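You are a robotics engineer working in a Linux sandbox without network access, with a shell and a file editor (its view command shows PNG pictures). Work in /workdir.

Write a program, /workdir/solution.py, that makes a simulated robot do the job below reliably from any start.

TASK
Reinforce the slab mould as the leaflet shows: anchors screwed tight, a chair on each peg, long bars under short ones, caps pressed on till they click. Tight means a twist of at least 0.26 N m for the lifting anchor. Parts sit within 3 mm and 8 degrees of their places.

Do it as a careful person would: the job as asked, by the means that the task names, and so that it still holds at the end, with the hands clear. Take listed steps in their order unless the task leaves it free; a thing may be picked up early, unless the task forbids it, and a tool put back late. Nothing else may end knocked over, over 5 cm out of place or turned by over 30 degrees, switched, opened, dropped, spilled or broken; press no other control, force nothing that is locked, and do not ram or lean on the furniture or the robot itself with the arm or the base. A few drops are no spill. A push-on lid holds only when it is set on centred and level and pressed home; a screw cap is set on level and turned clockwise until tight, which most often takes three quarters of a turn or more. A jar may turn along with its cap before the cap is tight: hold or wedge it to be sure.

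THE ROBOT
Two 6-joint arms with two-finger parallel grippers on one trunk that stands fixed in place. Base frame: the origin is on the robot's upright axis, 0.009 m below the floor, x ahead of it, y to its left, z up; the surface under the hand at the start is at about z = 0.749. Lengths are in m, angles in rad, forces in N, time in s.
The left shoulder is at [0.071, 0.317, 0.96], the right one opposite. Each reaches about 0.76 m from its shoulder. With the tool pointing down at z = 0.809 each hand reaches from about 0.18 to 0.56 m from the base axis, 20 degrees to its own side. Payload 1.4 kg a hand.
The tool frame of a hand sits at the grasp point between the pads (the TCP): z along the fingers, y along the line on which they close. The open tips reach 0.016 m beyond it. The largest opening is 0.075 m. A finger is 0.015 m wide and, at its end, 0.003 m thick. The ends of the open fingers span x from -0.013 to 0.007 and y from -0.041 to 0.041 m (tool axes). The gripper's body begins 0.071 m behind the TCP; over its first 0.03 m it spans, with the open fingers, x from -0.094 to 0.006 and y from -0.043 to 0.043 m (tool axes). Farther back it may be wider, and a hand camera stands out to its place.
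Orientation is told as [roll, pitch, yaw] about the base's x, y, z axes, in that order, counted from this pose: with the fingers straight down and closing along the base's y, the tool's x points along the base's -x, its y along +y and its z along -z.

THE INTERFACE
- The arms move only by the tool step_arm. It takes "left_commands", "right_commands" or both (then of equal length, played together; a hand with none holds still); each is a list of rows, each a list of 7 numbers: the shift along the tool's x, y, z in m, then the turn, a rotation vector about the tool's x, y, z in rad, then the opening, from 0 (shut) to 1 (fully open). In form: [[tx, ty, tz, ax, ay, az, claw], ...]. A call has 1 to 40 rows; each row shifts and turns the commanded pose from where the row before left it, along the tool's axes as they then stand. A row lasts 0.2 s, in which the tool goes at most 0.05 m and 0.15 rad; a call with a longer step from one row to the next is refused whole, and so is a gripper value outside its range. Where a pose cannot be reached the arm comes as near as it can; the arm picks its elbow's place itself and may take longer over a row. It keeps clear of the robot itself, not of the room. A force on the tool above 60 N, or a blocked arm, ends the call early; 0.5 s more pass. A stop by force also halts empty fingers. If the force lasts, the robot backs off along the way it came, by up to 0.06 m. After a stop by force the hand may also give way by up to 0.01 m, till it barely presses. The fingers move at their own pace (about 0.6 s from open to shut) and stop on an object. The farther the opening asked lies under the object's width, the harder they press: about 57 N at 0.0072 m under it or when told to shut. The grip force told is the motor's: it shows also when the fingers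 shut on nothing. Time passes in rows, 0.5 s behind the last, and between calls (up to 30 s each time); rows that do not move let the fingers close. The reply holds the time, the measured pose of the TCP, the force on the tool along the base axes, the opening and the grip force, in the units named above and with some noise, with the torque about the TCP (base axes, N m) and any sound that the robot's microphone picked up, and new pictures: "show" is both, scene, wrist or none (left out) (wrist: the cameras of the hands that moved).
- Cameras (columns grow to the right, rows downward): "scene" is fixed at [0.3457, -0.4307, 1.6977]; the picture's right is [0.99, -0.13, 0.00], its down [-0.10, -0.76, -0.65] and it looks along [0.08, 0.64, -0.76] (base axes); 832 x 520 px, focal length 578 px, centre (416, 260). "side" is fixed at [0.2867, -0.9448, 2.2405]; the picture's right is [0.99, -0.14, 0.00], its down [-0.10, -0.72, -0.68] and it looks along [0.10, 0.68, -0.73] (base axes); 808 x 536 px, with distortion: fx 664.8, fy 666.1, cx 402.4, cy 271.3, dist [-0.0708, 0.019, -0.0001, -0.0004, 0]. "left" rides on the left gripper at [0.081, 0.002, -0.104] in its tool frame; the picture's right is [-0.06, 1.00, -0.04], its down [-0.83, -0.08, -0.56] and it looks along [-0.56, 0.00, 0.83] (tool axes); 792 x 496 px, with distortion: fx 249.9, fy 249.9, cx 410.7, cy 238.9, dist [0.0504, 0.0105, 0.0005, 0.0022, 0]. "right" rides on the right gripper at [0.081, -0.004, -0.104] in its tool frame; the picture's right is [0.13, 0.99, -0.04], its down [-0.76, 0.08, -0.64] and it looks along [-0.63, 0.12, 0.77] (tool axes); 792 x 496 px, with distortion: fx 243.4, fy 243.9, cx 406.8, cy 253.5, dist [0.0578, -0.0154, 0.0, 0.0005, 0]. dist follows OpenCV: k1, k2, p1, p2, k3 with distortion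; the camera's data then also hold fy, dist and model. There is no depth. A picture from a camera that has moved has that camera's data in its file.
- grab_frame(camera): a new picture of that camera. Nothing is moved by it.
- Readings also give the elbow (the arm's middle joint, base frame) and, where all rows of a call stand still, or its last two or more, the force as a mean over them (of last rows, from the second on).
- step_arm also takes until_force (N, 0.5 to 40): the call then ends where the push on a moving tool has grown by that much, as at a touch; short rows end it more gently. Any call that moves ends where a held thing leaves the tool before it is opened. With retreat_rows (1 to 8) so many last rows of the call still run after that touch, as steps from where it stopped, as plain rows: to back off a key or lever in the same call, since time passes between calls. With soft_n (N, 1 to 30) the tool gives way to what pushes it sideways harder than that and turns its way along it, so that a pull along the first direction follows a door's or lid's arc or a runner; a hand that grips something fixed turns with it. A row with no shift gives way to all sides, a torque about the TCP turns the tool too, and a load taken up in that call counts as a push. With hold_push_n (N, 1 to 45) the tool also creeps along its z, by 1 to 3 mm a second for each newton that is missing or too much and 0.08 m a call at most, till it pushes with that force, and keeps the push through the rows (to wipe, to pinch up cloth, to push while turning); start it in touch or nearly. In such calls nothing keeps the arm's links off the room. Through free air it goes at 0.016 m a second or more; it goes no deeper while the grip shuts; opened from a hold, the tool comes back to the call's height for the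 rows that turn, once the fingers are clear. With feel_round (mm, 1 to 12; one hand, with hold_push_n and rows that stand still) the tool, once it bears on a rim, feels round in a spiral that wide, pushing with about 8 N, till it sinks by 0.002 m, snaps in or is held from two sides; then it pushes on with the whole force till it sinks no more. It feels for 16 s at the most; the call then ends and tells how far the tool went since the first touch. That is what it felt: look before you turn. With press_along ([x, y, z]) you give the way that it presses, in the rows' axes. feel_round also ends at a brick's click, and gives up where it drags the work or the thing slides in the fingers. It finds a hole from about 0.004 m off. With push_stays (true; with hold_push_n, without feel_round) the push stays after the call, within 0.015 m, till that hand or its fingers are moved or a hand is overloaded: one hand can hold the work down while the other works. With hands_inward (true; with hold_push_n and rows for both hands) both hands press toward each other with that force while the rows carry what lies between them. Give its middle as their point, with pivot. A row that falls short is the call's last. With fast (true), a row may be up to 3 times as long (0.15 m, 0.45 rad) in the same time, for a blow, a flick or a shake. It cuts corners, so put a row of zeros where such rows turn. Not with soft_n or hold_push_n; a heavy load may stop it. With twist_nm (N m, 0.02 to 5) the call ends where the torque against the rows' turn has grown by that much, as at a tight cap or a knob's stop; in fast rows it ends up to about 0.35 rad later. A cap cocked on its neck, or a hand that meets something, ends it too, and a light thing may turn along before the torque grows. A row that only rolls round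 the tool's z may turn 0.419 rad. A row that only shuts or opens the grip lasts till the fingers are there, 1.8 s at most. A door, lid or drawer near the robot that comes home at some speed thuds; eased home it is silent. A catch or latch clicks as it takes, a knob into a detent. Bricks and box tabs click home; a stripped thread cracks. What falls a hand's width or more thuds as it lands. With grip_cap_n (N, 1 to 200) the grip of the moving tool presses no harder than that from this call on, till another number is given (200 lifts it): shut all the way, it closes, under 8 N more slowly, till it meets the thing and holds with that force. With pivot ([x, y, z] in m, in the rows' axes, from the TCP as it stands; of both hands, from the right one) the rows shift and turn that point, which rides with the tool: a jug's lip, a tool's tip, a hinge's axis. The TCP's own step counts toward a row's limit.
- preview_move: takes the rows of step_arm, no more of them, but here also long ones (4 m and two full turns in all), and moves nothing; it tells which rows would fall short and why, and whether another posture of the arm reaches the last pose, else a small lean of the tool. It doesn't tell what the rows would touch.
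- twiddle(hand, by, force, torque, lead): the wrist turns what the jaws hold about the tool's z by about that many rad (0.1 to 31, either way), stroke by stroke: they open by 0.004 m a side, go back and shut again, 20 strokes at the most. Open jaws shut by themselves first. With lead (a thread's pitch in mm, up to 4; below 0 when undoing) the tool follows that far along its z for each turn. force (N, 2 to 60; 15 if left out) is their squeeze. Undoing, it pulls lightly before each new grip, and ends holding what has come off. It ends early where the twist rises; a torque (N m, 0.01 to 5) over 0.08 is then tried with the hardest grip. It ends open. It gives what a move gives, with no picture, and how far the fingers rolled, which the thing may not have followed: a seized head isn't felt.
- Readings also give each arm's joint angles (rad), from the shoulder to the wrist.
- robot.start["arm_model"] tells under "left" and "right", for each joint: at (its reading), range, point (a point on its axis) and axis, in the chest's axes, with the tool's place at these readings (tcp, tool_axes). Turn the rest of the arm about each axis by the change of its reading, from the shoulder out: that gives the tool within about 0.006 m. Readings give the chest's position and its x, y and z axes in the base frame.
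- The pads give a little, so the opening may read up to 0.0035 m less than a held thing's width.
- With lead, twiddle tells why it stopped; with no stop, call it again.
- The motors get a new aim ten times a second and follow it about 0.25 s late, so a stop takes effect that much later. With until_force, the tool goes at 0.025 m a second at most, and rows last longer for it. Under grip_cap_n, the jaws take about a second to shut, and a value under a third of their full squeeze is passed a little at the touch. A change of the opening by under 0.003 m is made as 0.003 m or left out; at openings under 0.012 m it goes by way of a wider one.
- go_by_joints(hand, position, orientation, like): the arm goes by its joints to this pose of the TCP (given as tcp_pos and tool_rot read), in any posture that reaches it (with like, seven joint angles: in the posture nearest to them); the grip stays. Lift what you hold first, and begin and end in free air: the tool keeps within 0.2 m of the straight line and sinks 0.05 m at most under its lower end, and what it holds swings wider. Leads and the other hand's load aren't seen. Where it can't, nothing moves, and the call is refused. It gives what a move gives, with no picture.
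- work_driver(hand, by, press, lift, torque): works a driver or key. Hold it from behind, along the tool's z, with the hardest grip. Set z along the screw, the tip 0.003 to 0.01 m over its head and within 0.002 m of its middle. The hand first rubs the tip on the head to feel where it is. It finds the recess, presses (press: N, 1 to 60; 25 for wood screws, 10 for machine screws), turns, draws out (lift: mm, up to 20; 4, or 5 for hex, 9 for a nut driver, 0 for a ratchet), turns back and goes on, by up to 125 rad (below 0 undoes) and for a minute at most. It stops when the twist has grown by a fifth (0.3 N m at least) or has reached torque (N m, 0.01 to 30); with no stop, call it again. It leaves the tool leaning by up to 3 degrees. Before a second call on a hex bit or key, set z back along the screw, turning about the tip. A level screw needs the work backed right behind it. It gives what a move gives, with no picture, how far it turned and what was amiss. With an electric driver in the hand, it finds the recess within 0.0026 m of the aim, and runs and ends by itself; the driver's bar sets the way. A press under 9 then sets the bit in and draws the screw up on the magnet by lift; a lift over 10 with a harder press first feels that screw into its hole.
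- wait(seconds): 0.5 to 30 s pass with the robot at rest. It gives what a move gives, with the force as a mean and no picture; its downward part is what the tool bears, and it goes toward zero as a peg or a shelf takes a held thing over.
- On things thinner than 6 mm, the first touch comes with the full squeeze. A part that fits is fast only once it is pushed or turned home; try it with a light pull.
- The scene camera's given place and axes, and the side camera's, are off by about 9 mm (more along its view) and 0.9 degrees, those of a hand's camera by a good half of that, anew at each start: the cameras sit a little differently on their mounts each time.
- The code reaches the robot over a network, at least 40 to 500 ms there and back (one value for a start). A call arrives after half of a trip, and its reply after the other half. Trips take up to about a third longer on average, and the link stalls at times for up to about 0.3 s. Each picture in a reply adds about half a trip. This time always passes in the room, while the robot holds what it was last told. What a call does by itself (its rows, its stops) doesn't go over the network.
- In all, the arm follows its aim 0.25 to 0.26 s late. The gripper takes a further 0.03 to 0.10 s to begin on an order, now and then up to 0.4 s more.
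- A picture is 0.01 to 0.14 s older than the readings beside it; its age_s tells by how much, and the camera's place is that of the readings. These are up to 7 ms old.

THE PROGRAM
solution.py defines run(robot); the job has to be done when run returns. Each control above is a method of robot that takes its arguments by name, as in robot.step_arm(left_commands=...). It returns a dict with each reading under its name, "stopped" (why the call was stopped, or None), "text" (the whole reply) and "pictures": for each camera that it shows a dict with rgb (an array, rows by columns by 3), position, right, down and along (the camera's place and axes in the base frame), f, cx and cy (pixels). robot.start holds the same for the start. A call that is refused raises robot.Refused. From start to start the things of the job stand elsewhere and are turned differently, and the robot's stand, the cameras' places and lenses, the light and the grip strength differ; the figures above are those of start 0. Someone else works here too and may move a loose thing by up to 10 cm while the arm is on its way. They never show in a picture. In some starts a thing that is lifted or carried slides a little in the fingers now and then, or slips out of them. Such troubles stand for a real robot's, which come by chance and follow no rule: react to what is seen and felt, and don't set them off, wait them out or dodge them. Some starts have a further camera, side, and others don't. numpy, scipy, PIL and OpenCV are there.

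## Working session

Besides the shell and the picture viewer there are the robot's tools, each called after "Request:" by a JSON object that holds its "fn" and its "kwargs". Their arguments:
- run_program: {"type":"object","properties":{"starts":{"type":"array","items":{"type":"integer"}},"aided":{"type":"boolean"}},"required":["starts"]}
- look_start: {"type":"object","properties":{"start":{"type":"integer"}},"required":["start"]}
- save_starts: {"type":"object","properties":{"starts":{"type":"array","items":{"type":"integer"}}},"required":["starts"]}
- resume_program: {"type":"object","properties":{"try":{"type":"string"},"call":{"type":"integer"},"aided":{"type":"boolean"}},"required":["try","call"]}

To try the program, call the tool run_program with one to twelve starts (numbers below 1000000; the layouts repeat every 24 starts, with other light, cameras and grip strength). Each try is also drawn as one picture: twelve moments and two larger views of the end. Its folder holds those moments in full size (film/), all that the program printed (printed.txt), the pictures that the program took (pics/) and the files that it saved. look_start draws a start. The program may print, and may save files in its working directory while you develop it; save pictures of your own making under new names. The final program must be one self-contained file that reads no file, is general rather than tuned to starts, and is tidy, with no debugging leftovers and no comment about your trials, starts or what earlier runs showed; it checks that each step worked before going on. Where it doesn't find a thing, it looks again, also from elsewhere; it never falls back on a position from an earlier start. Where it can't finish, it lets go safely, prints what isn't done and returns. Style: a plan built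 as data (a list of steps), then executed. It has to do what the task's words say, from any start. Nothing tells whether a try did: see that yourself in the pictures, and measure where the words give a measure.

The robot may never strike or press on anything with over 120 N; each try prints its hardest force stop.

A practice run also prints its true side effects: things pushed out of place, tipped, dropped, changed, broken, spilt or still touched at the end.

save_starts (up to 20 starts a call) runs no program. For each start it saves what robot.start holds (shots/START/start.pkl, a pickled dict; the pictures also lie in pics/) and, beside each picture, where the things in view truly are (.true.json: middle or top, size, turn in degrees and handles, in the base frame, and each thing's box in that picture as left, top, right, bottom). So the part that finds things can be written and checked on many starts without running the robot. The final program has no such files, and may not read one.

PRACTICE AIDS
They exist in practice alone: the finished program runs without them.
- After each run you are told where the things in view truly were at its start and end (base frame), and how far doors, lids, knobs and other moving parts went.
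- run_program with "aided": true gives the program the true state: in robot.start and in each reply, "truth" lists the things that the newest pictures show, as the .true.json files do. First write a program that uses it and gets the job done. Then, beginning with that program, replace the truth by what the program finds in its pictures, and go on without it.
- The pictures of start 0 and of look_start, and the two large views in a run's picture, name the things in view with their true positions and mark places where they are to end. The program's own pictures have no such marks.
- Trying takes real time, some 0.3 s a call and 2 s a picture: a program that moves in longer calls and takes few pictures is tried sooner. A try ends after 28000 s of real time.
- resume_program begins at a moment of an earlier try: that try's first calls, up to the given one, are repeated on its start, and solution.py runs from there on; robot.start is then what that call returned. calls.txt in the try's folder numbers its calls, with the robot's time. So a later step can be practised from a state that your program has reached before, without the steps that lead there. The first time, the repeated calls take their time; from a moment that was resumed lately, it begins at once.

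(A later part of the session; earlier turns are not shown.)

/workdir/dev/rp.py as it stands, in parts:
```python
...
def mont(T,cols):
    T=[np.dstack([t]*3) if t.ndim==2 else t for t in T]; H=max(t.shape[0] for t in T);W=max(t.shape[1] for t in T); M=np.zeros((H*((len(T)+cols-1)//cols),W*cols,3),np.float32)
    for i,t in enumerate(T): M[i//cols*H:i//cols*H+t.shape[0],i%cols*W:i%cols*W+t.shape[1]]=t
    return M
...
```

View /workdir/v/a.png

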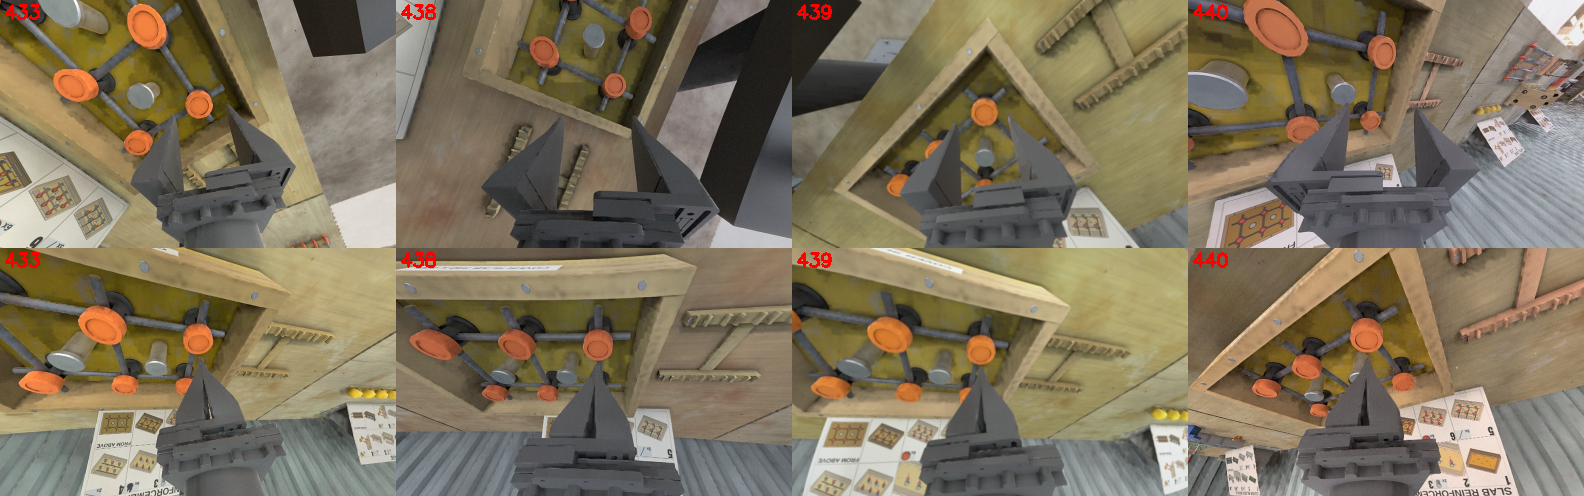

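```bash
cd /workdir/dev && python - <<'E'
import glob,cv2,numpy as np
from rp import mont
T=[]
for f in sorted(glob.glob('../runs/062_start439/pics/*.png'),key=lambda f:int(f.split('/')[-1].split('_')[0]))[-12:-4]:
    t=cv2.resize(cv2.imread(f),(360,225),interpolation=cv2.INTER_AREA); cv2.putText(t,f.split('/')[-1][:-4],(4,18),0,.5,(0,0,255),1); T.append(t)
cv2.imwrite('../v/a.png',mont(T,4).astype(np.uint8))
E
```

```text
(no output)
```

View /workdir/v/a.png

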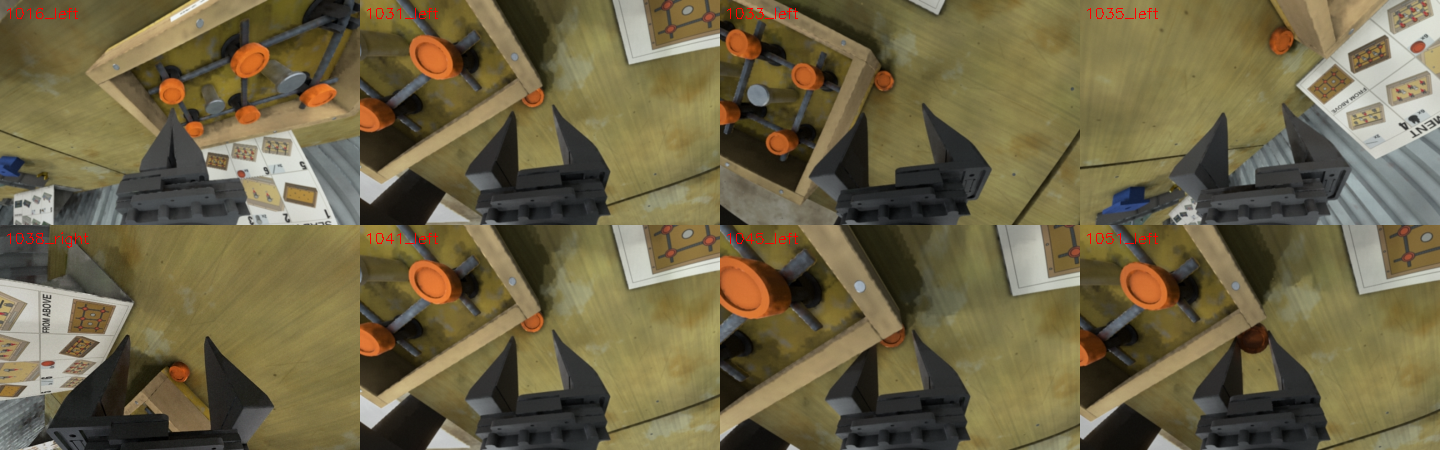

